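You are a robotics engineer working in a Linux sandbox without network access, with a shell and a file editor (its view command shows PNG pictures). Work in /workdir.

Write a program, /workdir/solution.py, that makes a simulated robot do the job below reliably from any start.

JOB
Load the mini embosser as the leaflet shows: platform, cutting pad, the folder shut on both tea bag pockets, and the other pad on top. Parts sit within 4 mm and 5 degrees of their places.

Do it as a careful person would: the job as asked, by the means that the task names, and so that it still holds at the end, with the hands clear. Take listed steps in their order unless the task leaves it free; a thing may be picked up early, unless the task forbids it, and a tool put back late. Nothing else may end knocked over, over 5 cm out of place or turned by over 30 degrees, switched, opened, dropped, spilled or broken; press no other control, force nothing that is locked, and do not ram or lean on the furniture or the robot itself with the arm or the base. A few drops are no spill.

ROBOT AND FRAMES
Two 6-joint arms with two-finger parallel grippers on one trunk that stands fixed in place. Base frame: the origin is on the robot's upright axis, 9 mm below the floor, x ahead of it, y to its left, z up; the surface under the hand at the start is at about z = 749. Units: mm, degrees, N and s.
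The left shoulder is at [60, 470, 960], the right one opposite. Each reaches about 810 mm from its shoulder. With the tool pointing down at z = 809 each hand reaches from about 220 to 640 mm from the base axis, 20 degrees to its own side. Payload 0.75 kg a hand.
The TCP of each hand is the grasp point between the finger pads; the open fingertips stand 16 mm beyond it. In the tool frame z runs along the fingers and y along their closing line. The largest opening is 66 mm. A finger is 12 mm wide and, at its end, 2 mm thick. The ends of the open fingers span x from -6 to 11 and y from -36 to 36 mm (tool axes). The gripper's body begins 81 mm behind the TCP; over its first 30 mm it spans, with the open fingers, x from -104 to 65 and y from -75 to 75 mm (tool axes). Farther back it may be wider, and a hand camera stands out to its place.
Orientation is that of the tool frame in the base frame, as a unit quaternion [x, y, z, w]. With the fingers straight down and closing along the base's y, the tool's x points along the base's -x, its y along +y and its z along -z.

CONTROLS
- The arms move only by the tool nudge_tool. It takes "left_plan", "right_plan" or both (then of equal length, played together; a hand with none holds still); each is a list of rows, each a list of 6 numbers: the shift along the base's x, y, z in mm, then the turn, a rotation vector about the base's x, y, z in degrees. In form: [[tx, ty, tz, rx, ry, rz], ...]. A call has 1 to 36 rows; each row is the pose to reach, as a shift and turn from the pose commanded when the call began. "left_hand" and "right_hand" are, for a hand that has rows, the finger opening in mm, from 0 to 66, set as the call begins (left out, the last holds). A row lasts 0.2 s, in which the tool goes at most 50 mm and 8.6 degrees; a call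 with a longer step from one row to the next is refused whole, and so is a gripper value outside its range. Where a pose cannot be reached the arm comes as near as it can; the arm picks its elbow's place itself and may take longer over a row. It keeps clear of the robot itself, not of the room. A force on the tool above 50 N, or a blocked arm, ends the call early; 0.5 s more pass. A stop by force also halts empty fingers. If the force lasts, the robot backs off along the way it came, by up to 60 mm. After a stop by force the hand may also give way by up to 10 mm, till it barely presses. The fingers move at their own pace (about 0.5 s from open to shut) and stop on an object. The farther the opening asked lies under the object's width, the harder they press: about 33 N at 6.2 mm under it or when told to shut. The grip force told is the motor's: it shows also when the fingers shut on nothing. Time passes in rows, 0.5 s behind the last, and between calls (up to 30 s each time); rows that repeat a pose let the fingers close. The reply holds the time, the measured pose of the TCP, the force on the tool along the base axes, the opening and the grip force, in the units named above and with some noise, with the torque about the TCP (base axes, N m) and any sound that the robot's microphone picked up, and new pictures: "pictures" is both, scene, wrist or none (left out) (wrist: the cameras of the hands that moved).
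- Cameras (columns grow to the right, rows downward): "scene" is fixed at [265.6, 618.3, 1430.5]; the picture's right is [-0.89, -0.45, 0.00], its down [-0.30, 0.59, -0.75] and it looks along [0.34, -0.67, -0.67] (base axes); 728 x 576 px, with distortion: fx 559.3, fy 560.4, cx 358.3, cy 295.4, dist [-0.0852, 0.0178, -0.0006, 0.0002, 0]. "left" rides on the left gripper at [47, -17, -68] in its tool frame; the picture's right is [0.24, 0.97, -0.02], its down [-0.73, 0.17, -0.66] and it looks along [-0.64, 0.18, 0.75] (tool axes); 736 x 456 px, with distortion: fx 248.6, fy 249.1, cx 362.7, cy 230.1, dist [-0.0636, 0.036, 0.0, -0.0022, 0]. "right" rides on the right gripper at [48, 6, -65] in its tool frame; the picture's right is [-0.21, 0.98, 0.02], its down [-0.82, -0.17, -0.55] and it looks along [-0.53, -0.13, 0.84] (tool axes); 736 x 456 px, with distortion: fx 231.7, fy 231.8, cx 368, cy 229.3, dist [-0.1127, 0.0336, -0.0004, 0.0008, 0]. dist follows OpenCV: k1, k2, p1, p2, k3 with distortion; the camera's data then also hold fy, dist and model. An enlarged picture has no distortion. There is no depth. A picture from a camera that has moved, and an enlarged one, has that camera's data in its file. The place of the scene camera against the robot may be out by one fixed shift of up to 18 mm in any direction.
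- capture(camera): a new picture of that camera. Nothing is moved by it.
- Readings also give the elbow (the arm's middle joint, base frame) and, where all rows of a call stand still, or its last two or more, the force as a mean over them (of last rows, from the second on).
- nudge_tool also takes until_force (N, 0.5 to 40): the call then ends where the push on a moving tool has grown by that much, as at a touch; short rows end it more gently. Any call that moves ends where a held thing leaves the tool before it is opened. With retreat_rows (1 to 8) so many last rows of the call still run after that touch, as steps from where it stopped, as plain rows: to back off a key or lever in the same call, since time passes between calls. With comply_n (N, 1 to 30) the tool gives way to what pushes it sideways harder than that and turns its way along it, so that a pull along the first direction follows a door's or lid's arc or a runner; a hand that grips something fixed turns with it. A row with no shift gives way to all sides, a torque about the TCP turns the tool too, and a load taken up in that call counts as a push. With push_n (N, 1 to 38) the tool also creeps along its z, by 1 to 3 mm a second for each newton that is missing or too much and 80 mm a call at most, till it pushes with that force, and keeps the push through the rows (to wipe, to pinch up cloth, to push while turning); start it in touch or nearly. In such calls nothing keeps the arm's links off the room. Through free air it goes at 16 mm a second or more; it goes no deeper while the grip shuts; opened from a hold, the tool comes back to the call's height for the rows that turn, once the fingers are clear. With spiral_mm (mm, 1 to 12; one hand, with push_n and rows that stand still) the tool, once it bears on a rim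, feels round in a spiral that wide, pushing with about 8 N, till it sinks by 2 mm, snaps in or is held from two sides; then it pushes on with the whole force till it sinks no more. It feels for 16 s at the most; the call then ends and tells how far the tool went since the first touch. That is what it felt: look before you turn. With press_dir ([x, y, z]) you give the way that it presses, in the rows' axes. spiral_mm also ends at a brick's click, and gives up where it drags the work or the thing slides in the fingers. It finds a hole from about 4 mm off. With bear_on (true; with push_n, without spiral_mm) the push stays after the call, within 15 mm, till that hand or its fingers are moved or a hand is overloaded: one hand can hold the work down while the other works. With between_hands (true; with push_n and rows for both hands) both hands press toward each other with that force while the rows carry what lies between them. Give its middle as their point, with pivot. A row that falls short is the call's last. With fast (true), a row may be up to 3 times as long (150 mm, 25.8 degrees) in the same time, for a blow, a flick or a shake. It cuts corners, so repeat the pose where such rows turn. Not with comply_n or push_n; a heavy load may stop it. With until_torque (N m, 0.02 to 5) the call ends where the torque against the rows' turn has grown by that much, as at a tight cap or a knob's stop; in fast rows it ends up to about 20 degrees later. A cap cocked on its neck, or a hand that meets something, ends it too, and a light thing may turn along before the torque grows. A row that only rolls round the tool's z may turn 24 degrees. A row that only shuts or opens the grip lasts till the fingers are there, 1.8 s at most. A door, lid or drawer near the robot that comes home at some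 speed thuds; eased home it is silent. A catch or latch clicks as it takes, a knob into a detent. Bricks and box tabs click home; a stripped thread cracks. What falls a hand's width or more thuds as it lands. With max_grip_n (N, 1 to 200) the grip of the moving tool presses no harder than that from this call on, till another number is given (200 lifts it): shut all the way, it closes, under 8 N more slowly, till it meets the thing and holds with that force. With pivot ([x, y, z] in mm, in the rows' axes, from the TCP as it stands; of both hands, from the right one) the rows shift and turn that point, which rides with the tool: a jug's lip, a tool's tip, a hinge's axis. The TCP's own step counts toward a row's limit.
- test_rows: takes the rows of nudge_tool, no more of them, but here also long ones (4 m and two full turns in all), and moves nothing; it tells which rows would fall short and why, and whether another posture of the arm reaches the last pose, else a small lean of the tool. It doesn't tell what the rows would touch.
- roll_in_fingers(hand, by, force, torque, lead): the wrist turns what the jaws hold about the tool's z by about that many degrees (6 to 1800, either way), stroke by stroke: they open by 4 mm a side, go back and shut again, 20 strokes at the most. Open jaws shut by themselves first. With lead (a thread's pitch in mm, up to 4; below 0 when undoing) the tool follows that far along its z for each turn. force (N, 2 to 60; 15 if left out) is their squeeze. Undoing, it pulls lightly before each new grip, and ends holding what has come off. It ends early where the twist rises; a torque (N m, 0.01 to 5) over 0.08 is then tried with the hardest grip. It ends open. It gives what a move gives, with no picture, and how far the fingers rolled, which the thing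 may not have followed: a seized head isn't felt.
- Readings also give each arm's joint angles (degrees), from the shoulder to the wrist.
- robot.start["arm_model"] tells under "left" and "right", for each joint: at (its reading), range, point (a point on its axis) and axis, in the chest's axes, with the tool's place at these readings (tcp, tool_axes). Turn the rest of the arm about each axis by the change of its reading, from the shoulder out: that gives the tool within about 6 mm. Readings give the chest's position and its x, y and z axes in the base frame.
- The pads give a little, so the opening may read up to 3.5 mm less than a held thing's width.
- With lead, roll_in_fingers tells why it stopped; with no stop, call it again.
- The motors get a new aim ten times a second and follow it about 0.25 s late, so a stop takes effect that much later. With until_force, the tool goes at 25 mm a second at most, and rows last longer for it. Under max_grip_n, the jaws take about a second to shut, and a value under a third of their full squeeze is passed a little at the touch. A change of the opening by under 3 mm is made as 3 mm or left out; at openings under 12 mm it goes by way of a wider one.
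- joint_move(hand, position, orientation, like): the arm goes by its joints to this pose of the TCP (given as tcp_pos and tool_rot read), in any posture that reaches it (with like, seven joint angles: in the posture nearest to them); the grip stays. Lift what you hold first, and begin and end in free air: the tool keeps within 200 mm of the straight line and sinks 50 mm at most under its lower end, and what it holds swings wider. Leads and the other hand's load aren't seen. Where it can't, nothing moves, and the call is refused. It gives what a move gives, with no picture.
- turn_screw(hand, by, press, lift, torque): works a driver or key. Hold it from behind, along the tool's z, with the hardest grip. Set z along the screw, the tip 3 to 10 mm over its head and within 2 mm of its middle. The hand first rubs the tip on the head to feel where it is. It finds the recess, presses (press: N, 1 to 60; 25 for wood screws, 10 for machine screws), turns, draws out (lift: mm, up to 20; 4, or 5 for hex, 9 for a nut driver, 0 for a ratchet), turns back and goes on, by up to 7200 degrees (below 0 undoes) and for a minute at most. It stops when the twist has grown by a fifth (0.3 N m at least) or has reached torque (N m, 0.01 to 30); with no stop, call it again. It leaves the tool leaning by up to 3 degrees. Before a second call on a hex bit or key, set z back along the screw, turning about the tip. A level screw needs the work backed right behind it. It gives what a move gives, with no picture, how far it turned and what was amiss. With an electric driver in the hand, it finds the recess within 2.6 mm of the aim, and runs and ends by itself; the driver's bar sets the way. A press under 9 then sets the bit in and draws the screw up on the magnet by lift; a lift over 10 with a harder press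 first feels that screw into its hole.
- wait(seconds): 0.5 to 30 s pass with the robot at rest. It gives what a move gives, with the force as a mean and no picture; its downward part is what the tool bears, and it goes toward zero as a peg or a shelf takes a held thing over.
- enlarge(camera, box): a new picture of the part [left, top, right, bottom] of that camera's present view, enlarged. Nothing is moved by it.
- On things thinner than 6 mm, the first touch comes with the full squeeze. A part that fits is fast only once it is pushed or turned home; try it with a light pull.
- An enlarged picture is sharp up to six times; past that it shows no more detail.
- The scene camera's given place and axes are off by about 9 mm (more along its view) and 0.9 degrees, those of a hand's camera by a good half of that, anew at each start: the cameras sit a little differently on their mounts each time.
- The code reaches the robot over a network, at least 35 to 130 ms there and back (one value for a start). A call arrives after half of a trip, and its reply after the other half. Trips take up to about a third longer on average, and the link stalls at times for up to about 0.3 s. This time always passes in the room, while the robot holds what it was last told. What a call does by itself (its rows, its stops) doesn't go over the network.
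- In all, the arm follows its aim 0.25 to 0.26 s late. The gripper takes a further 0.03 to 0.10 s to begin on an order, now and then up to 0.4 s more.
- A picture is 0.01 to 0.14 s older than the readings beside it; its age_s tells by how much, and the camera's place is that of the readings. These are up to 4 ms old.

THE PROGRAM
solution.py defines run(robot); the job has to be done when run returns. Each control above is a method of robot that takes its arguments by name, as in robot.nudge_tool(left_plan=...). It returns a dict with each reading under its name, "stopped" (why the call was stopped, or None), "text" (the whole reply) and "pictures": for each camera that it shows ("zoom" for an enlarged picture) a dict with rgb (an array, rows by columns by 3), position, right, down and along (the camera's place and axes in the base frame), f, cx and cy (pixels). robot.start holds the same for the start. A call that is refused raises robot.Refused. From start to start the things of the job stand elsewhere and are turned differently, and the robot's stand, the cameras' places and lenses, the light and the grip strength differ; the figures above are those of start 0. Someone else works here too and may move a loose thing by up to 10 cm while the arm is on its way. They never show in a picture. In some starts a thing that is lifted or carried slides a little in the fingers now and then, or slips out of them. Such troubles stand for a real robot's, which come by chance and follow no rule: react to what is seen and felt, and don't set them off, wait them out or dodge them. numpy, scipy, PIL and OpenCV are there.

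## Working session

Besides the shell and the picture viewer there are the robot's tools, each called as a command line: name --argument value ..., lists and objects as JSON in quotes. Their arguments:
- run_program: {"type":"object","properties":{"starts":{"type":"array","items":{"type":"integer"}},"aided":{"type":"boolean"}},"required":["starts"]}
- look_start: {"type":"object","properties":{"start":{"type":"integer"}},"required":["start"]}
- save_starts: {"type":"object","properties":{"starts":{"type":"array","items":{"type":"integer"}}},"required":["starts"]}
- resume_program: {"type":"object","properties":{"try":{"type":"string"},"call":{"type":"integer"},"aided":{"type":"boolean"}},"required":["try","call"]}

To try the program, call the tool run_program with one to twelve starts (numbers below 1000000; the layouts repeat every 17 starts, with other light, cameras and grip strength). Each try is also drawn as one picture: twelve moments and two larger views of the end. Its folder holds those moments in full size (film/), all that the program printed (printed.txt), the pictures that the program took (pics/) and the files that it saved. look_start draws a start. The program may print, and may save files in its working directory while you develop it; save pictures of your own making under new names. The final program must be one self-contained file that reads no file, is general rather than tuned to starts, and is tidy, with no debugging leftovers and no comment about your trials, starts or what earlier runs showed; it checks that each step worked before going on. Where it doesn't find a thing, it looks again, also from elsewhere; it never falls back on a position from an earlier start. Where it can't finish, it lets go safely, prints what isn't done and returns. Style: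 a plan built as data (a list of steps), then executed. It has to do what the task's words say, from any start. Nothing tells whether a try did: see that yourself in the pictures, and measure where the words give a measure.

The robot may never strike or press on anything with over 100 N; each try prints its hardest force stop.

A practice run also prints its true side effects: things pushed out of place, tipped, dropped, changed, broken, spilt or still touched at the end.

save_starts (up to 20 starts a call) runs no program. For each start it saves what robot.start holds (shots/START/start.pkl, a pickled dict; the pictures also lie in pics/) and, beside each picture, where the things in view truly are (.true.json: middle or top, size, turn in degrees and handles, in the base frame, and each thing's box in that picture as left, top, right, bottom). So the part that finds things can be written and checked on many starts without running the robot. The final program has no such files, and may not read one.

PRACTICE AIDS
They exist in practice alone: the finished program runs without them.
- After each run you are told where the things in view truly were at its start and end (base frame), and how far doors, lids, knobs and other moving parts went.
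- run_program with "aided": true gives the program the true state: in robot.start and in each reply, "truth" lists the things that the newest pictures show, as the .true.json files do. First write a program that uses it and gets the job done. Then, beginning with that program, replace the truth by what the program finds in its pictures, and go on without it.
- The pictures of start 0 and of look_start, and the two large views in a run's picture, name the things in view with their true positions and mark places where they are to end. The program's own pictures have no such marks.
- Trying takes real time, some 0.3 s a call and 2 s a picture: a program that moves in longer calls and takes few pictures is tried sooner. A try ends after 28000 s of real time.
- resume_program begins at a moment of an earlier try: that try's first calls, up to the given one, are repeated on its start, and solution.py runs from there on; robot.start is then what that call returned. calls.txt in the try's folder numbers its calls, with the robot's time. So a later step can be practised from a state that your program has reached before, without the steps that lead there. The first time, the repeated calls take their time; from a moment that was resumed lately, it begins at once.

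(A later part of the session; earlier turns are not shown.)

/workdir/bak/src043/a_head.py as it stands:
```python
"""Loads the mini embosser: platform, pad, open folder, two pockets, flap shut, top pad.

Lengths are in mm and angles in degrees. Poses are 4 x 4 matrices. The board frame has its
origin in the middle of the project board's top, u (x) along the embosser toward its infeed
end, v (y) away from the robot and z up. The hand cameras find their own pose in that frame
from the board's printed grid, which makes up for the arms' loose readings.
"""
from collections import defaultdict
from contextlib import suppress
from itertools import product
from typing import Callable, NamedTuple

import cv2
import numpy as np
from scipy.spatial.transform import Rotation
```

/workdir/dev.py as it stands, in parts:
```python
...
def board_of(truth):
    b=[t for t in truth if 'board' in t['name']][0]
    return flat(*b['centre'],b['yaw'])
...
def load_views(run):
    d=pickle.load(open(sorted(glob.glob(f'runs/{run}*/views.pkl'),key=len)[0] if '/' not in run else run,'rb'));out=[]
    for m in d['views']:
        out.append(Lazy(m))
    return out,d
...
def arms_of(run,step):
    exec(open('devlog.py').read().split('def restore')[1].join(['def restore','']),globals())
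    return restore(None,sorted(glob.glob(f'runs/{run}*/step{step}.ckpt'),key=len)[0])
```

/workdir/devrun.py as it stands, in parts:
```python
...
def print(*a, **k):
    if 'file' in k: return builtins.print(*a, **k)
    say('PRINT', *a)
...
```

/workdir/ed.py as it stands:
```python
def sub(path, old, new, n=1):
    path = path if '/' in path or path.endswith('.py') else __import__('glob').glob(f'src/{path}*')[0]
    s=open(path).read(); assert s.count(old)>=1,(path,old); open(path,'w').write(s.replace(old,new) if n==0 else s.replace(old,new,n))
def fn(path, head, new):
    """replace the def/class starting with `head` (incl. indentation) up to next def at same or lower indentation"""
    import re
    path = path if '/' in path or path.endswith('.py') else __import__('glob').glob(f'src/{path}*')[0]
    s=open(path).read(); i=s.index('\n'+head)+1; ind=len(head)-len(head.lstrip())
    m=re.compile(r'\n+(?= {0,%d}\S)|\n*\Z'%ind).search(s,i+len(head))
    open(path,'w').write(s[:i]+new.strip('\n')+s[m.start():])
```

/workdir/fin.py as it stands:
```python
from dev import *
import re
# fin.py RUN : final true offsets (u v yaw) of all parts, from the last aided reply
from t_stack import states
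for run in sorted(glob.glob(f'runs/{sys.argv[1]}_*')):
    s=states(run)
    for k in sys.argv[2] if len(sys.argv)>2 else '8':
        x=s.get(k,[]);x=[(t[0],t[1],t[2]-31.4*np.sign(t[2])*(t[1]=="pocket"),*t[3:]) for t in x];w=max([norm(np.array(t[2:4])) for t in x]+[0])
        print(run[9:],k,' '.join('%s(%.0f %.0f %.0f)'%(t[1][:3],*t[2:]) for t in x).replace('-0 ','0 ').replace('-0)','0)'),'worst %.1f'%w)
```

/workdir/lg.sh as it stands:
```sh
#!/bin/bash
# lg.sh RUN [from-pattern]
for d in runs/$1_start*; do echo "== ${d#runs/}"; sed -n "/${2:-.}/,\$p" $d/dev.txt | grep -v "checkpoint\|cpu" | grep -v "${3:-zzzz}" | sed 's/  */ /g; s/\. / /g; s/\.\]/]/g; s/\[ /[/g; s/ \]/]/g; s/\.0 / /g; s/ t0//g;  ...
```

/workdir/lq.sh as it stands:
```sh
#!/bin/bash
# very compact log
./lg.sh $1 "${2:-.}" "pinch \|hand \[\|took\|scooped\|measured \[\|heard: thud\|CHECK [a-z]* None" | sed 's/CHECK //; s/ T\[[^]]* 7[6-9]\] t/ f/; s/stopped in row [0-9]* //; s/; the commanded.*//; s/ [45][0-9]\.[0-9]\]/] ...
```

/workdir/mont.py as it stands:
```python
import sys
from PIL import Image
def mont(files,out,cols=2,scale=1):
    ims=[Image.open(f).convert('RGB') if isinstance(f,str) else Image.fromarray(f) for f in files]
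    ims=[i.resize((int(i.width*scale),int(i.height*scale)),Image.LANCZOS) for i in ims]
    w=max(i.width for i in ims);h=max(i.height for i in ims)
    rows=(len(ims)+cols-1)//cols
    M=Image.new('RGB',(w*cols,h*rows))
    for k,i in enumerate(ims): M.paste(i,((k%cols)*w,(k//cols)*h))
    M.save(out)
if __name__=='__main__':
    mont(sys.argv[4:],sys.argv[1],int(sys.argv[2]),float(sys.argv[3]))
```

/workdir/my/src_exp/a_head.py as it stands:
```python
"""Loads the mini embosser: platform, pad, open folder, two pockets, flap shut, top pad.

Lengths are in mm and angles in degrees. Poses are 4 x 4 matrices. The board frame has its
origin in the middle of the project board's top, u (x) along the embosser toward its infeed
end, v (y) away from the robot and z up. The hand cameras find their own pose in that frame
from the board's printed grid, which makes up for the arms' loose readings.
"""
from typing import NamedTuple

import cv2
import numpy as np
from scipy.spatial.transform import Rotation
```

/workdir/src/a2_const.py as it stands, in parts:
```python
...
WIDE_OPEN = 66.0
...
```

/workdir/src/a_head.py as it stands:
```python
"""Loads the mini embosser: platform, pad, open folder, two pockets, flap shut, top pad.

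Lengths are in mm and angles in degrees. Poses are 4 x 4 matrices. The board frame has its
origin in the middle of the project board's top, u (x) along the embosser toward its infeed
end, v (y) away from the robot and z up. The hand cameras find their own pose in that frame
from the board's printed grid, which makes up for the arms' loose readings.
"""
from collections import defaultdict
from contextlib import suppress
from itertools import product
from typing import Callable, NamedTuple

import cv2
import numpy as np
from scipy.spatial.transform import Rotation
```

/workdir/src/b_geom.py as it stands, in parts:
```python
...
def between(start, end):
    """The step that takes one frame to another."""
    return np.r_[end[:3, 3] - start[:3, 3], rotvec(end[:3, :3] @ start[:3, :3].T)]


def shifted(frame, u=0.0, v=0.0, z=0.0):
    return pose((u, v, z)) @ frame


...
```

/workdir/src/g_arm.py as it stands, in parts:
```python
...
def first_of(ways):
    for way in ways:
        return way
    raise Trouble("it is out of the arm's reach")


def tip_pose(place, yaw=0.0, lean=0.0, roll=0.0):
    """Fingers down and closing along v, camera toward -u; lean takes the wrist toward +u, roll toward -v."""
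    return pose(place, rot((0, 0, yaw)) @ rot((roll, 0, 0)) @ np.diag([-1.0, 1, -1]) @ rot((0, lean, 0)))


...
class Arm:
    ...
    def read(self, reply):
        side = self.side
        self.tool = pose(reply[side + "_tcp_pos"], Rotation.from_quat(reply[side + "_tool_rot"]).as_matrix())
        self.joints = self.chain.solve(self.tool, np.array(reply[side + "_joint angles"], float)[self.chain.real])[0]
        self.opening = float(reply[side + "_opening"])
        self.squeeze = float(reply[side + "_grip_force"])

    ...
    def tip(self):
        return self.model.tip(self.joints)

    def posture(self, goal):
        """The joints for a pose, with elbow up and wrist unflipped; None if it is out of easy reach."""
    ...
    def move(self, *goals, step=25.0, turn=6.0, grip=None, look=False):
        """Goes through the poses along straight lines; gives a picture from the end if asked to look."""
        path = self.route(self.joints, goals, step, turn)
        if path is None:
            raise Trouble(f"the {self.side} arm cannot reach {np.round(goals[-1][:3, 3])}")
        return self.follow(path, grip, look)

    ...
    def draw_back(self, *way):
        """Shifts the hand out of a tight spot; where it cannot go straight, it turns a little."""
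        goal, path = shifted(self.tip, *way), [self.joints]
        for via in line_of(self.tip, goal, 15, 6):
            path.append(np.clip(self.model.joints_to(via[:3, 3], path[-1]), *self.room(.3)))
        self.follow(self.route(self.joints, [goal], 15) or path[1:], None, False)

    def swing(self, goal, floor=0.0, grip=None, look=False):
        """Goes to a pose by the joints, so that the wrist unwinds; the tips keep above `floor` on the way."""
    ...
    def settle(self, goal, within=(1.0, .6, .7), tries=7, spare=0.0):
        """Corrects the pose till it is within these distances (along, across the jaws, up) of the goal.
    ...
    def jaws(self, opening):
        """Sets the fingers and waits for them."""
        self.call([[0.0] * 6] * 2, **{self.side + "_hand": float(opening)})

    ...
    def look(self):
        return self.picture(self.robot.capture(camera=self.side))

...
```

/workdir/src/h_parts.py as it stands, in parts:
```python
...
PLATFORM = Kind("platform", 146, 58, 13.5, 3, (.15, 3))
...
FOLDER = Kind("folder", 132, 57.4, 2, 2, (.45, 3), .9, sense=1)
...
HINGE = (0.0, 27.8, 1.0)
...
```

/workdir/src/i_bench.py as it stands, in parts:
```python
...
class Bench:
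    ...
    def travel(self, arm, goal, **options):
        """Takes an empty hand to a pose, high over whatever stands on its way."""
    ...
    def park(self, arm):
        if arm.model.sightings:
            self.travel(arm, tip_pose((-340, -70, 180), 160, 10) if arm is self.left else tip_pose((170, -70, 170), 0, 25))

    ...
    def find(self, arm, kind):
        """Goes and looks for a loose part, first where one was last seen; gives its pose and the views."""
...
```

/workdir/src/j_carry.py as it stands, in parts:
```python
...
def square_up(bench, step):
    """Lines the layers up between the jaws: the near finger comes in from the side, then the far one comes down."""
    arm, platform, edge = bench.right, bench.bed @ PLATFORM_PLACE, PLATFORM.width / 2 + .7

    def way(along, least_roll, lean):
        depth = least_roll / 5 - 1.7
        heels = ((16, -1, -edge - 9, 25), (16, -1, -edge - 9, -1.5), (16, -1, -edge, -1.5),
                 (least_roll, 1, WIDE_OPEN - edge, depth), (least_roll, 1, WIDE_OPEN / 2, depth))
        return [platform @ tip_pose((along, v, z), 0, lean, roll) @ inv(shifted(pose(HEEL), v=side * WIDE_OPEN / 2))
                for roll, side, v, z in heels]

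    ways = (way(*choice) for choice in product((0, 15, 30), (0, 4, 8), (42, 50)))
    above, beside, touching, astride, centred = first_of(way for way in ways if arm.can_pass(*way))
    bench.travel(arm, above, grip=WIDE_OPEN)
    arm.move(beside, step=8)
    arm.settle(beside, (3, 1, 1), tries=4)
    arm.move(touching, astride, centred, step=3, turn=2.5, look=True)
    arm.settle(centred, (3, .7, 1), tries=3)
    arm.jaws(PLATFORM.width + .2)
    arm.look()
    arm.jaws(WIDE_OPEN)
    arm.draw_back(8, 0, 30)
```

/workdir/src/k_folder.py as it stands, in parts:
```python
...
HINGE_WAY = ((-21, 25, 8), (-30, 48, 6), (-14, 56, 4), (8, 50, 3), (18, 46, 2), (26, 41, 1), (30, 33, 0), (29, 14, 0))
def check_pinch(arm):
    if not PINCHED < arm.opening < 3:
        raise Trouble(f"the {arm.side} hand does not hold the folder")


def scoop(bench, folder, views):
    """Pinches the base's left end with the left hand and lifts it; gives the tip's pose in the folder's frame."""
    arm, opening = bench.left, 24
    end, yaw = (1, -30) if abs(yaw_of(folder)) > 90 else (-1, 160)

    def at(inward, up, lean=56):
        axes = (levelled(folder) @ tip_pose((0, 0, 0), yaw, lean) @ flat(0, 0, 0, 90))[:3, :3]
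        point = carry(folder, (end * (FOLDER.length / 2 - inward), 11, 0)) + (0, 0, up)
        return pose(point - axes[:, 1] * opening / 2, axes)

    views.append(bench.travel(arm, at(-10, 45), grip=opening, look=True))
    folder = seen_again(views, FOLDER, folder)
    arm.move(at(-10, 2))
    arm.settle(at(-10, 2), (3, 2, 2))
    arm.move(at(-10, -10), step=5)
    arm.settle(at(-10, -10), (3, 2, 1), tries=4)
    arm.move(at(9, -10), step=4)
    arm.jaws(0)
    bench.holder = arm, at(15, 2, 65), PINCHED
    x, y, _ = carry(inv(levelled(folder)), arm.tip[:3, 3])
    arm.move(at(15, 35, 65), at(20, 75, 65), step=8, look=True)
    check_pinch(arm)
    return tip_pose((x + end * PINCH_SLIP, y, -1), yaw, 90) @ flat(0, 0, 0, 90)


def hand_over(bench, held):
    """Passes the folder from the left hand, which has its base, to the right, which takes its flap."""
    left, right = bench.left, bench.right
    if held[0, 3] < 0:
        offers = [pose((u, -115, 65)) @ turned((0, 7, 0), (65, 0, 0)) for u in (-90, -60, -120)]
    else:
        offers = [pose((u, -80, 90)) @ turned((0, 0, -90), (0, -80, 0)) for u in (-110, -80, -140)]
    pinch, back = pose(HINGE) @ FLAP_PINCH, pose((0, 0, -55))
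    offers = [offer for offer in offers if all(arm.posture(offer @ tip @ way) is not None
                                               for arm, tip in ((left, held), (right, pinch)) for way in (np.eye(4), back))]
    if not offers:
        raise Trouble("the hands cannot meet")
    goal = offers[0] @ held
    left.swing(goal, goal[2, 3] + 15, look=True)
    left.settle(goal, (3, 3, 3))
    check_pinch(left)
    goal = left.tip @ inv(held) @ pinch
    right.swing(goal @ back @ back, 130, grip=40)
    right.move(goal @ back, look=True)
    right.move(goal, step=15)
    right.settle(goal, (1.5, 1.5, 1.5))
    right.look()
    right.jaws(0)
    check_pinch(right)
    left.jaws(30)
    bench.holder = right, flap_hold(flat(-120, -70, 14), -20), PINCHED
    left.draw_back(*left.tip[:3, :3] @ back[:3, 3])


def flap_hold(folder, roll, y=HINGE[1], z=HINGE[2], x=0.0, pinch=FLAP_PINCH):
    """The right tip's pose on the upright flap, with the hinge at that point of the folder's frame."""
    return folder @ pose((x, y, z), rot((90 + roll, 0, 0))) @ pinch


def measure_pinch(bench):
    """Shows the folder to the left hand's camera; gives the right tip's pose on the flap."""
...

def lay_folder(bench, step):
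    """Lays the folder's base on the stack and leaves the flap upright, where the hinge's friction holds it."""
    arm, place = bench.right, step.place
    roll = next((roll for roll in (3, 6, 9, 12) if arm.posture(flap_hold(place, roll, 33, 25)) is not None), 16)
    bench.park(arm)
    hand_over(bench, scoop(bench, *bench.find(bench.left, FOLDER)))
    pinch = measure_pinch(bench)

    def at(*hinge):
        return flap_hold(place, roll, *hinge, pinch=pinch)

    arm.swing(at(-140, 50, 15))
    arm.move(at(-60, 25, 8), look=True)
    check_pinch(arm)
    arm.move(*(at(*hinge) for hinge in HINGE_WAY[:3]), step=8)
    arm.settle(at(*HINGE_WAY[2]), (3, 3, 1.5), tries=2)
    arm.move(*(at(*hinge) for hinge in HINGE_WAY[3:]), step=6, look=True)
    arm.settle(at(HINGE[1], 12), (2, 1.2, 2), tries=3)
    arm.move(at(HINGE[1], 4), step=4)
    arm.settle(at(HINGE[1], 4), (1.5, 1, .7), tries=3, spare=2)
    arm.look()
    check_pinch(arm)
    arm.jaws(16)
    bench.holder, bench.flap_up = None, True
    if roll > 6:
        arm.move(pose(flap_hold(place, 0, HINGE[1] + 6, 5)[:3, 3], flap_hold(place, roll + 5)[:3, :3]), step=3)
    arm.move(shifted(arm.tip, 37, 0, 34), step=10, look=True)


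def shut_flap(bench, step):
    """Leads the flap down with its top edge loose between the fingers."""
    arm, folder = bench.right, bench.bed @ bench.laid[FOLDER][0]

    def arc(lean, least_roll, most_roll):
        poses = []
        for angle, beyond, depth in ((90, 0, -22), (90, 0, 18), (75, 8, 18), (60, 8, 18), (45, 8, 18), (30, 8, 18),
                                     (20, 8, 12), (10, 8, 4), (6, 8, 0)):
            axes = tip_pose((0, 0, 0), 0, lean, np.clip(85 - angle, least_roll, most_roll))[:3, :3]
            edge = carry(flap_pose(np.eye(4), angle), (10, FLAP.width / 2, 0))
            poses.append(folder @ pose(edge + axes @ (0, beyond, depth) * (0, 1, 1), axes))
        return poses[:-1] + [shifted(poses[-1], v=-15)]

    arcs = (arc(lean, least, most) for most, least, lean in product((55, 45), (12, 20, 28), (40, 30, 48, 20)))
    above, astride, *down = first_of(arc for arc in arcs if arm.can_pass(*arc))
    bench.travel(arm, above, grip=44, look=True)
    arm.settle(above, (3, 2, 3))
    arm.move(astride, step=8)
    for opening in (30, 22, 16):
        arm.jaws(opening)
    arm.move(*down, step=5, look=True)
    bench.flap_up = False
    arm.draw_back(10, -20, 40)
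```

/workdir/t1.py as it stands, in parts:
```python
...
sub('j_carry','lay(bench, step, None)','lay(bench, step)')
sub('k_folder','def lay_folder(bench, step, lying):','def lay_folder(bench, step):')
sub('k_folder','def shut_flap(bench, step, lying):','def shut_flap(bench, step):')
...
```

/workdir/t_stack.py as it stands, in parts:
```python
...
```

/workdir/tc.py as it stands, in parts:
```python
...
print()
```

```bash
cd /workdir && python3 - <<'E'
from ed import *
fn('k_folder','def lay_folder(','''
def lay_folder(bench, step):
    """Lays the folder's base on the stack and leaves the flap upright, where the hinge's friction holds it.

    At the end of its reach the hand has to let the flap go leaning, and then nudges it up by its top.
    """
    arm = bench.right
    roll = first_of(roll for roll in range(3, 20) if arm.posture(flap_hold(step.place, roll, 33, 25)) is not None)
    leaning = roll > 6
    place = shifted(step.place, v=-2.5 * leaning)
    bench.park(arm)
    hand_over(bench, scoop(bench, *bench.find(bench.left, FOLDER)))
    pinch = measure_pinch(bench)

    def at(*hinge):
        return flap_hold(place, roll, *hinge, pinch=pinch)

    arm.swing(at(-140, 50, 15))
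    arm.move(at(-60, 25, 8))
    check_pinch(arm)
    arm.move(*(at(*hinge) for hinge in HINGE_WAY[:3]), step=8)
    arm.settle(at(*HINGE_WAY[2]), (3, 3, 1.5), tries=2)
    arm.move(*(at(*hinge) for hinge in HINGE_WAY[3:]), step=6, look=True)
    arm.settle(at(HINGE[1], 12), (2, 1.2, 2), tries=3)
    arm.move(at(HINGE[1], 4), step=4)
    arm.settle(at(HINGE[1], 4), (1.5, 1, .7), tries=3, spare=2)
    check_pinch(arm)
    arm.jaws(16)
    bench.holder, bench.flap_up = None, True
    if leaning:
        arm.move(*(place @ tip_pose((5, HINGE[1] + y, z), 0, 47, roll + 14) for y, z in ((2 - roll, 54), (4, 58))), step=3, turn=3)
    arm.draw_back(37, -roll / 2, 34)
''')
sub('k_folder','''((90, 0, -22), (90, 0, 18), (75, 8, 18), (60, 8, 18), (45, 8, 18), (30, 8, 18),''','''((87, -6, -22), (87, -6, 18), (70, 8, 18), (58, 8, 18), (45, 8, 18), (30, 8, 18),''')
sub('k_folder','''    arm.move(*down, step=5, look=True)''','''    arm.move(*down, step=5)''')
sub('k_folder','''    right.look()
    right.jaws(0)''','''    right.jaws(0)''')
sub('k_folder','''at(20, 75, 65), step=8, look=True)''','''at(20, 75, 65), step=8)''')
sub('j_carry','''    arm.move(touching, astride, centred, step=3, turn=2.5, look=True)''','''    arm.move(touching, astride, centred, step=3, turn=2.5)''')
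sub('j_carry','''    arm.jaws(PLATFORM.width + .2)
    arm.look()
''','''    arm.jaws(PLATFORM.width + .2)
''')
sub('j_carry','''    bench.travel(arm, above, grip=WIDE_OPEN)
    arm.move(beside, step=8)''','''    bench.travel(arm, above, grip=WIDE_OPEN, look=True)
    arm.move(beside, step=8)''')
E
./build.sh devlog.py devrun.py; ./lg.sh 044 | sed -n '/start16/,/start20/p' | grep -v "hand \[" | tail -22 | cut -c1-120; sed -n '/^def find_camera/,$p' src/d_grid.py
```

```text
[146] !! stopped in row 5 (right hand): the held thing left the tool; the commanded pose is now the measured one []
[146] PRINT a pad on the platform: the right arm was stopped: stopped in row 5 (right hand): the held thing left the too
[156] CHECK pad None T[199 -2 10] 0 t3 
[164] took pad [199.2 -2 11.7] 0.2 t2 T[199 0 10] 1 t2 open 58 2.9 held [1.04 0 -3.42]
[176] CHECK pad [13.5 75 46.7] 0 T[-8 98 45] 6 
[187] pinch left 1.1 T[-224 -60 79] t 180.0
[187] scooped [-236.1 -112.4 13.8] -3.9 -> [-228.1 -114.2 72.8] -1.6 t25 T[-228 -116 71] -1 t25 
[189] pinch left 1.1 T[-84 -92 114] t 180.0
[195] pinch right 1.1 [-85.2 -90.9 116.3] 0.3 t65 T[-84 -92 114] t 179.1
[199] pinch right 1.1 [-58.2 -50.6 100] -0.2 t45 T[-57 -53 99] t 180.0
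[207] measured [-0.5 3.3 -0 -0 -0 -0.8] [-57.6 -53.9 98.1] 0.4 t45 T[-57 -52 99] t 180.0
[209] pinch right 1.1 [9 41 126] 5.7 t93 T[10 40 124] t 180.0
[216] pinch right 1.1 [-10.3 128.8 85.5] 5.1 t93 T[-10 128 83] t 92.2
[219] CHECK folder [15.5 77.5 48.7] 0 T[-7 100 47] 6 T[-10 131 77] t 93 
[240] slid
[263] slid
[283] PRINT the inner pocket in the folder: the right arm cannot reach [-100 -171 39]
[295] CHECK pocket None T[17 -113 9] 12 t16 T[-10 131 77] t 93 
[328] PRINT the inner pocket in the folder: the right arm cannot reach [-105 -71 4]
[338] !! stopped in row 5 (right hand): the force on the tool passed its limit at 68 N (the readings are from after the 
[338] PRINT Stopped, as the right arm was stopped: stopped in row 5 (right hand): the force on the tool passed its limit
== 044_start20
def find_camera(view, prior, doubt):
    """The camera's pose over the board, from a prior that is off by about doubt = (mm, degrees).

    Gives the pose and its information matrix, or None where the picture leaves it open.
    """
    lines, focal, frame = thin_lines(view), view.focal[0], prior
    if len(lines[0]) < 60:
        return None
    if doubt[0] + 3 * doubt[1] > 2.5:
        frame = lock_on_grid(lines, prior, focal, doubt)
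        if frame is None:
            return None
        span = int(min(3 * doubt[0] / GRID_CELL + 2, 22))
        steps = np.mgrid[-span:span + 1, -span:span + 1, 0:1].reshape(3, -1).T
        bold = bold_votes(lines, frame, focal)
        off = norm(frame[:2, 3] - steps[:, :2] * GRID_CELL - prior[:2, 3]) / (doubt[0] + 1)
        score = (landmark_votes(view, frame, steps * GRID_CELL) - off ** 2
                 + 12 * (bold[0, steps[:, 0] % 5] + bold[1, steps[:, 1] % 5]))
        second, best = np.argsort(score)[-2:]
        if score[best] < max(score[second] + 6, 10):
            return None
        frame = shifted(frame, *(-steps[best] * GRID_CELL))
    frame, information, support = grid_polish(lines, frame, focal, 1, (3, 1))
    return (frame, information) if support.min() > 40 else None
```

```bash
cd /workdir && cat > t.py <<'E'
from dev import *
V,d=load_views('044_start16');L,R=arms_of('044_start16',2)
B0=board_of(d['start']['truth'])
for l in V:
    m=l.m
    if m['side']=='right' and m['call']>215:
        b=[t for t in m['truth'] or [] if 'board' in t['name']]
        print(m['call'],m['located'],m['tip'][:3,3].round(),between(R.model.tip(m['joints']),m['tip']).round(1),between(B0,board_of(b)).round()[[0,1,5]] if b else '',m['joints'].round())
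for c,n,r in d['replies']:
    if c>325 and 'right_opening' in r: print(c,r['right_tcp_pos'],r['right_joint angles'])
E
python3 t.py | sed 's/  */ /g; s/\. / /g'
```

```text
216 True [ 20 131 93.] [ 0 -0 0.2 -0 0 0 ] [0 0 0.] [23 47 69 55 56 78.]
218 True [ 56 132 127.] [ 0 -0 0.2 -0 0 0 ] [0 0 0.] [20 41 73 55 59 77.]
219 True [ 29 51 123.] [ 0.1 -0 0.2 -0 0 0 ] [0 0 0.] [ 34 21 113 100 18 20.]
220 True [ 35 78 121.] [ 0.1 -0 0.2 -0 0 0 ] [0 0 0.] [29 28 96 55 35 75.]
221 True [ -77 -109 64.] [ 0.1 -0.1 0.2 -0 0 0 ] [0 0 0.] [ 61 26 106 20 14 130.]
244 True [-59 -96 75.] [ 0.1 -0 0.2 -0 0 -0 ] [0 0 0.] [ 53 24 117 103 17 42.]
267 True [ -26 -131 78.] [ 0.1 -0 0.2 -0 0 -0 ] [0 0 0.] [ 52 19 120 72 23 76.]
292 True [-133 -206 148.] [ 0.1 -0.1 0.2 -0 0 0 ] [0 0 0.] [ 92 71 15 -53 112 -38.]
295 False [ -19 -537 97.] [ 0.2 -0 0.4 -0 0 -0 ] [0 0 0.] [ 95 22 115 67 48 45.]
296 False [ 72 -664 113.] [ 0.3 0 0.4 -0 -0 0 ] [0 0 0.] [134 8 135 174 12 11.]
297 False [ 51 -655 135.] [ 0.3 0 0.4 -0 -0 0 ] [0 0 0.] [131 6 133 174 7 10.]
298 False [ -27 -625 196.] [ 0.3 0.1 0.4 -0 -0 0 ] [0 0 0.] [123 5 124 172 4 7.]
299 False [ 13 -635 231.] [ 0.3 0.1 0.4 -0 -0 0 ] [0 0 0.] [127 -4 128 167 1 17.]
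300 False [ 14 -652 248.] [ 0.3 0.1 0.4 -0 -0 0 ] [0 0 0.] [128 -4 126 157 1 29.]
301 False [ -4 -655 253.] [ 0.3 0.1 0.4 -0 -0 0 ] [0 0 0.] [127 -2 123 154 0 31.]
312 False [ -21 -646 290.] [ 0.3 0.1 0.4 -0 -0 0 ] [0 0 0.] [126 -3 111 177 -19 8.]
314 False [ 22 -630 268.] [ 0.3 0.1 0.3 -0 -0 0 ] [0 0 0.] [127 -10 129 190 -0 4.]
316 False [ 22 -630 268.] [ 0.3 0.1 0.3 -0 -0 0 ] [0 0 0.] [127 -10 129 190 -0 4.]
318 False [ 28 -637 268.] [ 0.3 0.1 0.4 -0 -0 0 ] [0 0 0.] [126 -10 129 110 3 79.]
319 False [ 26 -636 271.] [ 0.3 0.1 0.4 -0 -0 0 ] [0 0 0.] [125 -10 129 114 5 74.]
320 False [ -39 -611 255.] [ 0.3 0.1 0.4 -0.1 -0 0 ] [0 0 0.] [144 18 101 102 -71 98.]
323 False [ 62 -573 250.] [ 0.3 0.1 0.3 -0 -0 0 ] [0 0 0.] [ 152 24 96 118 -104 97.]
325 False [ -8 -572 242.] [ 0.3 0.1 0.4 -0.1 0 -0 ] [0 0 0.] [145 29 89 112 -97 117.]
337 False [ -17 -588 161.] [ 0.3 0 0.4 -0.1 0 -0 ] [0 0 0.] [ 140 42 69 133 -100 175.]
326 [-180.6, -69.7, 1001.2] [141.8, 36.1, 0.0, 70.4, 120.9, -104.5, 132.6]
327 [-181.7, -46.3, 974.2] [139.8, 36.0, 0.0, 72.8, 122.7, -94.8, 159.9]
328 [-181.7, -46.3, 974.2] [139.8, 36.0, 0.0, 72.8, 122.7, -94.8, 159.9]
329 [-182.4, -49.2, 972.5] [139.9, 36.0, 0.0, 72.9, 123.4, -95.1, 159.9]
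330 [-206.1, -62.7, 962.0] [141.5, 42.8, 0.0, 61.5, 127.8, -104.1, 160.7]
331 [-205.5, -64.0, 960.6] [141.5, 43.0, 0.0, 61.5, 128.0, -104.5, 161.1]
332 [-205.5, -64.0, 960.6] [141.5, 43.0, 0.0, 61.6, 128.0, -104.5, 161.1]
333 [-205.5, -64.0, 960.6] [141.5, 43.0, 0.0, 61.6, 128.0, -104.5, 161.1]
334 [-205.5, -64.0, 960.6] [141.5, 43.0, 0.0, 61.6, 128.0, -104.5, 161.1]
335 [-207.6, -62.2, 953.8] [142.0, 43.1, 0.0, 63.5, 126.4, -102.5, 170.9]
336 [-211.0, -63.7, 954.3] [141.3, 45.1, 0.0, 58.1, 129.7, -105.8, 170.0]
337 [-187.4, -70.5, 926.8] [139.6, 41.7, 0.0, 68.5, 133.0, -99.9, 175.0]
338 [-184.5, -64.3, 924.9] [140.6, 39.4, 0.0, 75.2, 127.3, -94.0, 173.8]
339 [-186.6, -70.7, 929.6] [139.0, 42.2, 0.0, 66.4, 134.4, -101.7, 174.5]
340 [-187.1, -71.2, 929.8] [138.9, 42.4, 0.0, 65.7, 135.0, -102.2, 174.6]
341 [-189.8, -71.1, 929.5] [138.6, 44.4, 0.0, 62.0, 136.0, -105.1, 176.3]
342 [-189.8, -71.1, 929.4] [138.6, 44.4, 0.0, 61.9, 136.0, -105.1, 176.4]
```

run_program --starts '[10,27,44]' --aided true

```text
start 10: the program ran to its end; ended at 603 s after 262 calls; force stops 0; side effects: none; picture: runs/051_start10/film.png
truly, at the start (base frame, mm): mini platform middle [619.0, -230.0, 758.0], turned 84.0 degrees; mini cutting pad middle [526.0, -232.0, 763.0], turned -86.0 degrees; mini embossing folder middle [374.0, 210.0, 765.0], turned 86.0 degrees; small tea bag pocket middle [389.0, 52.0, 762.0], turned -80.0 degrees; small tea bag pocket middle [398.0, -62.0, 762.0], turned -88.0 degrees; mini cutting pad middle [423.0, -241.0, 763.0], turned -84.0 degrees; mini folder flap middle [317.0, 215.0, 765.0], turned to 180.0 degrees (shut 0.0, open 180.0); mini crank middle [551.0, 83.0, 818.0], turned to -0.0 degrees (shut 0.0, open 360.0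); mini embosser middle [574.0, 55.0, 800.0], turned -85.0 degrees; mini roller middle [572.0, 78.0, 771.0], turned to -0.0 degrees (shut 0.0, open 360.0); grey project board middle [505.0, -13.0, 751.0], turned -85.0 degrees
truly, at the end (base frame, mm): mini platform middle [581.0, -23.0, 788.0], turned -85.0 degrees; mini cutting pad middle [581.0, -22.0, 796.0], turned -86.0 degrees; mini embossing folder middle [579.0, -23.0, 799.0], turned -85.0 degrees; small tea bag pocket middle [577.0, 11.0, 801.0], turned -82.0 degrees; small tea bag pocket middle [582.0, -52.0, 801.0], turned -84.0 degrees; mini cutting pad middle [579.0, -21.0, 805.0], turned -86.0 degrees; mini folder flap middle [579.0, -23.0, 803.0], turned to -0.0 degrees (shut 0.0, open 180.0); grey project board middle [505.0, -13.0, 751.0], turned -85.0 degrees; mini crank middle [551.0, 83.0, 818.0], turned to -0.2 degrees (shut 0.0, open 360.0); mini embosser middle [574.0, 55.0, 800.0], turned -85.0 degrees; leaflet middle [787.0, 131.0, 872.0], turned -90.0 degrees
truly, parts that move: mini folder flap turns from 0 (shut) to 180 (open) degrees: 180 at the start, -0 to 180 on the way, -0 at the end; mini crank turns from 0 (shut) to 360 (open) degrees: -0 at the start, -0.2 to -0 on the way, -0.2 at the end; mini roller turns from 0 (shut) to 360 (open) degrees: -0 at the start, -0.2 to -0 on the way, -0.2 at the end

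start 27: the program ran to its end; ended at 595 s after 263 calls; force stops 0; side effects: none; picture: runs/051_start27/film.png
truly, at the start (base frame, mm): mini platform middle [619.0, -230.0, 758.0], turned 84.0 degrees; mini cutting pad middle [526.0, -232.0, 763.0], turned -86.0 degrees; mini embossing folder middle [374.0, 210.0, 765.0], turned 86.0 degrees; small tea bag pocket middle [389.0, 52.0, 762.0], turned -80.0 degrees; small tea bag pocket middle [398.0, -62.0, 762.0], turned -88.0 degrees; mini cutting pad middle [423.0, -241.0, 763.0], turned -84.0 degrees; mini folder flap middle [317.0, 215.0, 765.0], turned to 180.0 degrees (shut 0.0, open 180.0); mini crank middle [551.0, 83.0, 818.0], turned to -0.0 degrees (shut 0.0, open 360.0); mini embosser middle [574.0, 55.0, 800.0], turned -85.0 degrees; mini roller middle [572.0, 78.0, 771.0], turned to -0.0 degrees (shut 0.0, open 360.0); grey project board middle [505.0, -13.0, 751.0], turned -85.0 degrees
truly, at the end (base frame, mm): mini platform middle [582.0, -22.0, 788.0], turned -85.0 degrees; mini cutting pad middle [580.0, -21.0, 796.0], turned -86.0 degrees; mini embossing folder middle [580.0, -22.0, 799.0], turned -85.0 degrees; small tea bag pocket middle [579.0, 9.0, 801.0], turned -83.0 degrees; small tea bag pocket middle [585.0, -52.0, 801.0], turned -84.0 degrees; mini cutting pad middle [579.0, -20.0, 805.0], turned -87.0 degrees; mini folder flap middle [580.0, -22.0, 803.0], turned to -0.0 degrees (shut 0.0, open 180.0); grey project board middle [505.0, -13.0, 751.0], turned -85.0 degrees; mini crank middle [551.0, 83.0, 818.0], turned to -0.2 degrees (shut 0.0, open 360.0); mini embosser middle [574.0, 55.0, 800.0], turned -85.0 degrees; mini roller middle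 [572.0, 78.0, 771.0], turned to -0.2 degrees (shut 0.0, open 360.0); leaflet middle [787.0, 131.0, 872.0], turned -90.0 degrees
truly, parts that move: mini folder flap turns from 0 (shut) to 180 (open) degrees: 180 at the start, -0 to 180 on the way, -0 at the end; mini crank turns from 0 (shut) to 360 (open) degrees: -0 at the start, -0.2 to -0 on the way, -0.2 at the end; mini roller turns from 0 (shut) to 360 (open) degrees: -0 at the start, -0.2 to -0 on the way, -0.2 at the end

start 44: the program ran to its end; ended at 520 s after 227 calls; force stops 0; side effects: none; picture: runs/051_start44/film.png
truly, at the start (base frame, mm): mini platform middle [619.0, -229.0, 758.0], turned 84.0 degrees; mini cutting pad middle [526.0, -232.0, 763.0], turned -86.0 degrees; mini embossing folder middle [374.0, 211.0, 765.0], turned 86.0 degrees; small tea bag pocket middle [389.0, 53.0, 762.0], turned -80.0 degrees; small tea bag pocket middle [398.0, -62.0, 762.0], turned -88.0 degrees; mini cutting pad middle [423.0, -241.0, 763.0], turned -84.0 degrees; mini folder flap middle [317.0, 215.0, 765.0], turned to 180.0 degrees (shut 0.0, open 180.0); mini crank middle [551.0, 83.0, 818.0], turned to -0.0 degrees (shut 0.0, open 360.0); mini embosser middle [574.0, 55.0, 800.0], turned -85.0 degrees; mini roller middle [572.0, 78.0, 771.0], turned to -0.0 degrees (shut 0.0, open 360.0); grey project board middle [505.0, -13.0, 751.0], turned -85.0 degrees; leaflet middle [787.0, 131.0, 872.0], turned -89.0 degrees
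truly, at the end (base frame, mm): mini platform middle [581.0, -22.0, 788.0], turned -85.0 degrees; mini cutting pad middle [580.0, -22.0, 796.0], turned -86.0 degrees; mini embossing folder middle [578.0, -22.0, 799.0], turned -85.0 degrees; small tea bag pocket middle [577.0, 11.0, 801.0], turned -87.0 degrees; small tea bag pocket middle [576.0, -51.0, 801.0], turned -88.0 degrees; mini cutting pad middle [579.0, -20.0, 805.0], turned -87.0 degrees; mini folder flap middle [578.0, -22.0, 803.0], turned to -0.0 degrees (shut 0.0, open 180.0); grey project board middle [504.0, -13.0, 751.0], turned -85.0 degrees; mini crank middle [551.0, 83.0, 818.0], turned to -0.2 degrees (shut 0.0, open 360.0); mini embosser middle [574.0, 55.0, 800.0], turned -85.0 degrees; mini roller middle [572.0, 78.0, 771.0], turned to -0.2 degrees (shut 0.0, open 360.0); leaflet middle [787.0, 131.0, 872.0], turned -89.0 degrees
truly, parts that move: mini folder flap turns from 0 (shut) to 180 (open) degrees: 180 at the start, -0 to 180 on the way, -0 at the end; mini crank turns from 0 (shut) to 360 (open) degrees: -0 at the start, -0.2 to -0 on the way, -0.2 at the end; mini roller turns from 0 (shut) to 360 (open) degrees: -0 at the start, -0.2 to -0 on the way, -0.2 at the end
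```

```bash
cd /workdir && python3 fin.py 051 358 | sed 's/pla([^)]*) //'; ./lq.sh 051; cat > t.py <<'E'
from dev import *
V,d=load_views('044_start16');L,R=arms_of('044_start16',2)
for c,n,r in d['replies']:
    if 266<c<296 and 'right_opening' in r:
        R.read(r);print(c,R.tip[:3,3].round(),R.joints.round(),np.round(r['right_force']),r['text'].split('\n')[0][:150])
E
python3 t.py | sed 's/  */ /g; s/\. / /g'
```

```text
start10 3 pad(0 1 0) fol(0 -1 0) worst 1.3
start10 5 pad(0 1 0) fol(1 -2 0) poc(-2 -1 3) poc(-2 0 1) worst 2.2
start10 8 pad(0 0 -1) fol(1 -2 0) poc(-2 -1 3) poc(-2 -1 1) pad(-1 -2 -1) worst 2.2
start27 3 pad(0 -3 -1) fol(1 -2 0) worst 2.8
start27 5 pad(0 -3 -1) fol(1 -2 0) poc(1 -2 2) poc(-1 -1 0) worst 2.8
start27 8 pad(-1 -1 -1) fol(0 -1 0) poc(0 1 2) poc(-1 2 1) pad(-2 -2 -2) worst 2.8
start44 3 pad(0 1 0) fol(0 -3 0) worst 2.8
start44 5 pad(0 0 0) fol(1 -3 0) poc(-1 0 0) poc(-2 -2 0) worst 2.9
start44 8 pad(0 -1 -1) fol(0 -3 0) poc(-2 -1 -2) poc(-3 -7 -3) pad(-2 -2 -2) worst 7.9

== 051_start10|[74] platform [15.8 74.9] 0.4 T[17 75] 0 |[99] pad [14 76] 0.8 T[16 76] 0 |[148] folder [14 69.1] 0 T[15 70] 0 f 89 |[158] slid|[160] folder [13.5 79.1] 0 T[15 77] 0 f 89 |[166] slid|[168] folder [14.5 74.6] 0.8 T[16 74] 0 f 89 |[190] pocket [-18.3 75.7] 4 T[-19 75] 4 f 89 |[198] slid|[200] pocket [-17.9 74.5] 3.3 T[-18 74] 3 f 89 |[222] pocket [45.5 74.6] 1.8 T[46 74] 1 f 89 |[233] flap [14.5 74.1] 0.8 T[16 73] t -0 |[252] pad [14.5 77] 0.8 T[15 75] 0 |[261] pad [13.5 74] -0.8 T[14 73] -1 T[16 73] 0 |
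== 051_start27|[70] platform [15.2 75.6] 0.5 T[17 75] 0 |[90] pad [14 75.5] -0.8 T[16 75] -1 |[137] folder [15 72.6] 0.8 T[16 73] 0 f 85.1 |[161] pocket [-15.1 73.5] 1.9 T[-15 73] 2 f 85.1 |[189] pocket [44.7 76.2] 2.4 T[46 75] 2 f 85.1 |[196] slid|[198] pocket [46.4 73.6] 0.8 T[47 73] 0 f 85.1 |[208] flap [16.9 72.7] 0.8 T[16 71] t -0 |[230] pad [14 74.5] 0 T[15 74] 0 |[244] pad [11 74] -1.5 T[12 73] -2 T[16 74] 0 |[251] slid|[253] pad [11 74.5] -0.8 T[12 72] -2 T[16 74] 0 |[260] slid|[262] pad [13 74] -1.5 T[13 73] -2 T[16 74] 0 |
== 051_start44|[66] platform [16 73.9] 0.2 T[16 74] 0 |[89] pad [14.5 74.5] 0.8 T[16 76] 0 |[135] folder [15 72.6] 0.8 T[15 72] 0 f 88.7 |[160] pocket [-16.8 75.5] 0.4 T[-17 75] 0 f 88.7 |[183] pocket [45.7 73.3] 0.1 T[45 72] 0 f 88.7 |[193] flap [15.1 72.3] 0 T[16 71] t -0 |[214] pad [15.5 75.5] -0.8 T[16 76] -1 |[226] pad [13 73] -2.3 T[13 73] -2 T[15 72] 0 |
267 [ -26 -131 78.] [ 52 19 120 72 23 76.] [3 2 3.] t: 580.6
268 [ -68 -140 69.] [59 31 90 19 47 35.] [ -6 -12 0.] t: 587.0
269 [-104 -153 59.] [ 73 34 89 -16 40 -27.] [4 9 0.] t: 592.0
270 [-119 -182 37.] [ 74 31 104 -20 12 -121.] [-0 15 -1.] t: 596.9
271 [-123 -188 40.] [ 74 31 104 -10 11 -139.] [-3 12 6.] t: 598.0
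272 [-121 -178 41.] [ 73 31 103 -9 11 -142.] [-6 -7 7.] t: 599.2
273 [-117 -171 40.] [ 72 31 103 -11 12 -141.] [-4 -3 5.] t: 600.5
274 [-117 -167 41.] [ 72 31 103 -15 12 -137.] [-2 1 5.] t: 601.9
275 [-117 -166 42.] [ 72 31 104 -17 11 -135.] [-0 6 5.] t: 603.1
276 [-115 -165 43.] [ 72 31 104 -19 11 -133.] [ 2 16 5.] t: 604.4
277 [-110 -162 42.] [ 72 30 105 -22 11 -130.] [ 2 16 4.] t: 606.2
278 [-109 -162 42.] [ 72 30 105 -20 11 -132.] [ 1 11 8.] t: 607.3
279 [-109 -161 43.] [ 72 30 105 -22 11 -129.] [ 3 16 6.] t: 608.7
280 [-111 -163 45.] [ 72 30 106 -22 10 -130.] [ 5 3 10.] t: 609.9
281 [-134 -180 51.] [ 73 31 104 -17 6 -130.] [ 2 11 4.] t: 614.8
282 [-134 -180 51.] [ 73 31 104 -16 6 -130.] [1 7 4.] t: 615.6
283 [-134 -180 51.] [ 73 31 104 -18 6 -128.] [1 6 3.] t: 616.5
284 [-134 -180 51.] [ 73 31 104 -18 6 -128.] [1 2 3.] t: 618.5
285 [-217 -201 109.] [ 76 34 90 3 8 -142.] [-2 -4 -7.] t: 620.7
286 [-217 -201 109.] [ 76 34 90 3 8 -142.] [-1 -4 -7.] t: 621.6
287 [-217 -201 109.] [ 76 34 90 3 8 -142.] [-1 -4 -7.] t: 623.6
288 [-217 -201 109.] [ 76 34 90 3 8 -142.] [-1 -4 -6.] t: 625.3
289 [-233 -203 126.] [ 78 34 89 -33 5 -106.] [ 0 -12 5.] t: 626.7
290 [-235 -201 129.] [ 78 34 89 -42 5 -96.] [ 1 -4 4.] t: 628.0
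291 [-136 -206 149.] [ 92 71 14 -54 112 -38.] [-0 2 2.] t: 632.8
292 [-134 -206 148.] [ 92 71 15 -53 112 -38.] [ 0 -8 0.] t: 633.5
293 [-126 -250 135.] [ 94 70 16 -45 116 -35.] [ 1 -11 1.] t: 635.8
294 [ 7 -457 97.] [88 26 99 35 72 46.] [ 2 15 -3.] t: 640.5
295 [ -19 -537 97.] [ 95 22 115 67 48 45.] [ 0 12 -5.] t: 642.8
```

```bash
cd /workdir && cat > t.py <<'E'
from dev import *
import re,collections
C=collections.Counter()
for run in sorted(glob.glob('runs/0[345]*/views.pkl')):
    try: d=pickle.load(open(run,'rb'))
    except Exception: continue
    for c,n,r in d['replies']:
        for l in r['text'].split('\n'):
            if not re.match(r'(t|left_|right_|chest|pictures?|truth|- )',l): C[re.sub(r'-?[\d.]+','#',l)[:260]]+=1
    if '044_start16' in run:
        for c,n,r in d['replies']:
            if c in(268,269): print({k:v for k,v in r.items() if k not in('truth',) and not k.startswith(('left','chest','right'))}.__repr__()[:900])
for k,v in C.most_common(20): print(v,k)
E
python3 t.py; sed -n '268,271p' runs/044_start16/calls.txt | cut -c1-300;  for n in pocket "embossing folder" "cutting pad"; do python3 tc.py 051_start44 184 226 "$n" | tr ';' '\n' | uniq -f2 | tr '\n' ';'; echo; done
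```

```text
{'stopped': None, 'text': "t: 587.0\nleft_tcp_pos: [338.1, 253.5, 954.7]\nleft_tool_rot: [-0.568, 0.81, -0.066, -0.125]\nleft_force: [-7.1, 3.3, -2.0]\nleft_torque: [-0.06, -0.33, 0.03]\nleft_opening: 65.9\nleft_grip_force: 0.1\nleft_joint angles: [28.7, 1.6, 0.0, 110.3, 17.6, 68.6, 92.2]\nleft_elbow: [120.1, 437.1, 1257.9]\nright_tcp_pos: [274.2, -10.3, 840.3]\nright_tool_rot: [-0.11, 0.98, 0.162, -0.033]\nright_force: [-6.3, -12.5, 0.5]\nright_torque: [0.2, -0.18, -0.1]\nright_opening: 11.9\nright_grip_force: 0.0\nright_joint angles: [59.5, 31.1, 0.0, 90.5, 19.5, 47.2, 34.7]\nright_elbow: [165.0, -293.0, 1185.9]\nright joints allow a turn about the tool's z of: [140.0, -210.0]\nchest position: [-0.1, 0.0, 959.9]\nchest axes: [[1.0, 0.0, 0.0], [0.0, 1.0, 0.0], [0.0, 0.0, 1.0]]", 't': 587.0}
{'stopped': None, 'text': "t: 592.0\nleft_tcp_pos: [338.1, 253.5, 954.7]\nleft_tool_rot: [-0.568, 0.81, -0.066, -0.125]\nleft_force: [-8.0, 3.5, -1.7]\nleft_torque: [-0.08, -0.37, 0.04]\nleft_opening: 65.9\nleft_grip_force: 0.0\nleft_joint angles: [28.7, 1.6, 0.0, 110.3, 17.6, 68.6, 92.2]\nleft_elbow: [120.1, 437.1, 1257.9]\nright_tcp_pos: [248.7, 29.0, 830.6]\nright_tool_rot: [0.806, -0.562, 0.034, -0.18]\nright_force: [3.8, 8.8, 0.2]\nright_torque: [-0.36, 0.12, -0.1]\nright_opening: 11.9\nright_grip_force: 0.1\nright_joint angles: [73.0, 33.6, 0.0, 88.6, -15.6, 40.1, -26.9]\nright_elbow: [123.0, -264.1, 1176.8]\nright joints allow a turn about the tool's z of: [200.0, -150.0]\nchest position: [-0.1, 0.0, 959.9]\nchest axes: [[1.0, 0.0, 0.0], [0.0, 1.0, 0.0], [0.0, 0.0, 1.0]]", 't': 592.0}
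9627 right joints allow a turn about the tool's z of: [#, #]
2104 left joints allow a turn about the tool's z of: [#, #]
329 stops so far: #, the hardest at # N
43 right hand out of reach, approached as far as the arm can: row # (row #: the arm would meet the robot's body; short by # mm and # degrees)
37 heard: thud
28 stopped in row # (right hand): the held thing left the tool; the commanded pose is now the measured one
14 right hand out of reach, approached as far as the arm can: row # (row #: joint # at its end (# is at the shoulder); short by # mm and # degrees)
9 right hand out of reach, approached as far as the arm can: row # (row #: the arm can't take that pose from this posture; short by # mm and # degrees)
5 stopped in row # (left hand): the force on the tool passed its limit at # N (the readings are from after the stop); the commanded pose is now the measured one
3 right hand out of reach, approached as far as the arm can: row # (row #: joint #, # at its end (# is at the shoulder); short by # mm and # degrees)
1 stopped in row # (right hand): the force on the tool passed its limit at # N (the readings are from after the stop); the commanded pose is now the measured one
1 stopped in row # (right hand): the force on the tool passed its limit at # N (the readings are from after the stop) (hand on the robot's body); the commanded pose is now the measured one
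268 587.0 s nudge_tool
269 592.0 s nudge_tool
270 596.9 s nudge_tool
271 598.0 s nudge_tool
184 65.9 [45, 72, 50] 0 0 ; 190 16.0 [46, 71, 50] -1 0 ; 219 65.9 [46, 74, 50] 1 0 ; 222 58.1 [44, 67, 50] -3 0 ; ;
184 65.9 [16, 72, 48] 0 0 ; 190 16.0 [16, 71, 48] 0 0 ; 219 65.9 [16, 74, 48] 1 0 ; 222 58.1 [15, 72, 48] 0 0 ; ;
184 65.9 [16, 75, 45] 0 0 ; 195 65.9 [220, -102, 12] 1 0 ; 202 57.7 [220, -100, 12] 1 0 ; 203 57.7 [221, -98, 40] 1 1 ; 204 57.7 [40, -30, 82] 0 0 ; 205 57.7 [23, 74, 82] 0 12 ; 206 57.7 [15, 75, 74] 0 12 ; 208 57.7 [14, 75, 68] 0 12 ; 209 57.7 [14, 74, 68] 0 12 ; 210 57.7 [16, 75, 67] 0 11 ; 211 65.9 [16, 76, 54] -1 0 ; 219 65.9 [16, 76, 45] 0 0 ; 222 58.1 [16, 74, 45] -1 0 ; 224 65.9 [13, 73, 54] -2 0 ; ;
```

```bash
cd /workdir && for r in 048 050 051; do python3 fin.py $r 78 | grep pla | sed 's/pla([^)]*) //'; done; cat > t.py <<'E'
from dev import *
for run in sorted(glob.glob('runs/0[345]*/views.pkl')):
    try: d=pickle.load(open(run,'rb'))
    except Exception: continue
    cs=[(c,r) for c,n,r in d['replies'] if 'out of reach' in r['text']]
    if cs: print(run[5:17],[c for c,r in cs][:8],[k for k in cs[0][1] if not k.startswith(('left','right','chest'))],[l[-60:] for l in cs[0][1]['text'].split('\n') if 'out of' in l])
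E
python3 t.py
```

```text
start20 7 pad(0 -1 1) fol(0 0 1) poc(-1 -2 2) poc(0 -1 1) pad(1 0 1) worst 2.6
start20 8 pad(-1 0 1) fol(0 0 0) poc(-1 -1 2) poc(0 -1 1) pad(1 0 1) worst 1.8
start22 7 pad(-1 0 0) fol(1 -2 0) poc(2 -3 0) poc(-1 -2 0) pad(-1 1 0) worst 3.9
start22 8 pad(-1 0 0) fol(1 -2 0) poc(2 -3 0) poc(-1 -2 0) pad(-1 -1 0) worst 3.9
start23 7 pad(1 -1 0) fol(1 -3 0) poc(-1 -3 2) poc(-1 -3 1) pad(0 0 0) worst 3.3
start23 8 pad(1 -1 1) fol(1 -2 0) poc(-1 -2 2) poc(0 -1 1) pad(0 -1 0) worst 2.3
start24 7 pad(0 1 0) fol(0 0 0) poc(0 -1 1) poc(-1 -1 2) pad(-1 1 0) worst 1.6
start24 8 pad(0 0 0) fol(0 0 0) poc(0 -2 1) poc(-1 -1 2) pad(-1 0 0) worst 2.4
start25 7 pad(-2 0 0) fol(0 0 -1) poc(-1 0 -2) poc(-1 1 1) pad(-1 -1 0) worst 2.5
start25 8 pad(-2 -1 0) fol(-1 -1 -1) poc(-1 -1 -2) poc(-1 1 1) pad(-1 -1 0) worst 2.6
start26 7 pad(0 -1 0) fol(0 0 0) poc(1 2 1) poc(1 0 2) pad(-1 1 0) worst 2.2
start26 8 pad(0 -1 0) fol(0 0 0) poc(1 2 1) poc(0 0 1) pad(-2 0 0) worst 2.2
start27 7 pad(-1 0 0) fol(1 6 4) poc(-3 0 3) poc(0 2 2) pad(-1 0 0) worst 6.3
start27 8 pad(-1 -5 0) fol(-3 -5 -5) pad(-1 4 0) worst 5.2
start28 7 pad(1 -1 0) fol(1 -3 0) poc(0 -2 1) poc(0 1 -2) pad(0 0 0) worst 3.0
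start28 8 pad(1 0 0) fol(1 -1 0) poc(0 0 1) poc(0 2 -2) pad(0 1 0) worst 1.7
start29 7 pad(-1 -2 0) fol(0 -4 -1) poc(0 -3 3) poc(1 -6 -2) pad(1 -1 0) worst 5.7
start29 8 pad(-1 0 0) fol(0 -1 -1) poc(0 1 3) poc(0 -2 -1) pad(1 0 0) worst 1.6
start30 7 pad(0 0 -1) fol(2 -3 0) poc(2 0 1) poc(0 0 1) pad(-2 0 0) worst 3.4
start30 8 pad(0 0 -1) fol(1 -1 0) poc(2 2 1) poc(0 2 1) pad(-2 0 0) worst 2.4
start10 7 pad(0 1 0) fol(1 -2 0) poc(-2 -1 3) poc(-1 -1 2) pad(-1 0 0) worst 2.2
start10 8 pad(0 0 -1) fol(1 -2 0) poc(-2 -1 3) poc(-2 -1 1) pad(-1 -2 -1) worst 2.2
start27 7 pad(0 -3 -1) fol(0 -4 0) poc(2 -2 2) poc(0 -3 0) pad(-1 -1 0) worst 3.8
start27 8 pad(-1 -1 -1) fol(0 -1 0) poc(0 1 2) poc(-1 2 1) pad(-2 -2 -2) worst 2.8
start44 7 pad(0 0 0) fol(0 -4 0) poc(-1 -1 0) poc(-1 -3 -1) pad(0 1 -1) worst 3.8
start44 8 pad(0 -1 -1) fol(0 -3 0) poc(-2 -1 -2) poc(-3 -7 -3) pad(-2 -2 -2) worst 7.9
044_start16/ [226, 227, 228, 229, 230, 231, 232, 234] ['stopped', 'text', 't', 'truth'] ["ould meet the robot's body; short by 3.0 mm and 0.0 degrees)"]
048_start22/ [103, 104, 113] ['stopped', 'text', 't', 'truth'] ["ould meet the robot's body; short by 9.0 mm and 1.0 degrees)"]
```

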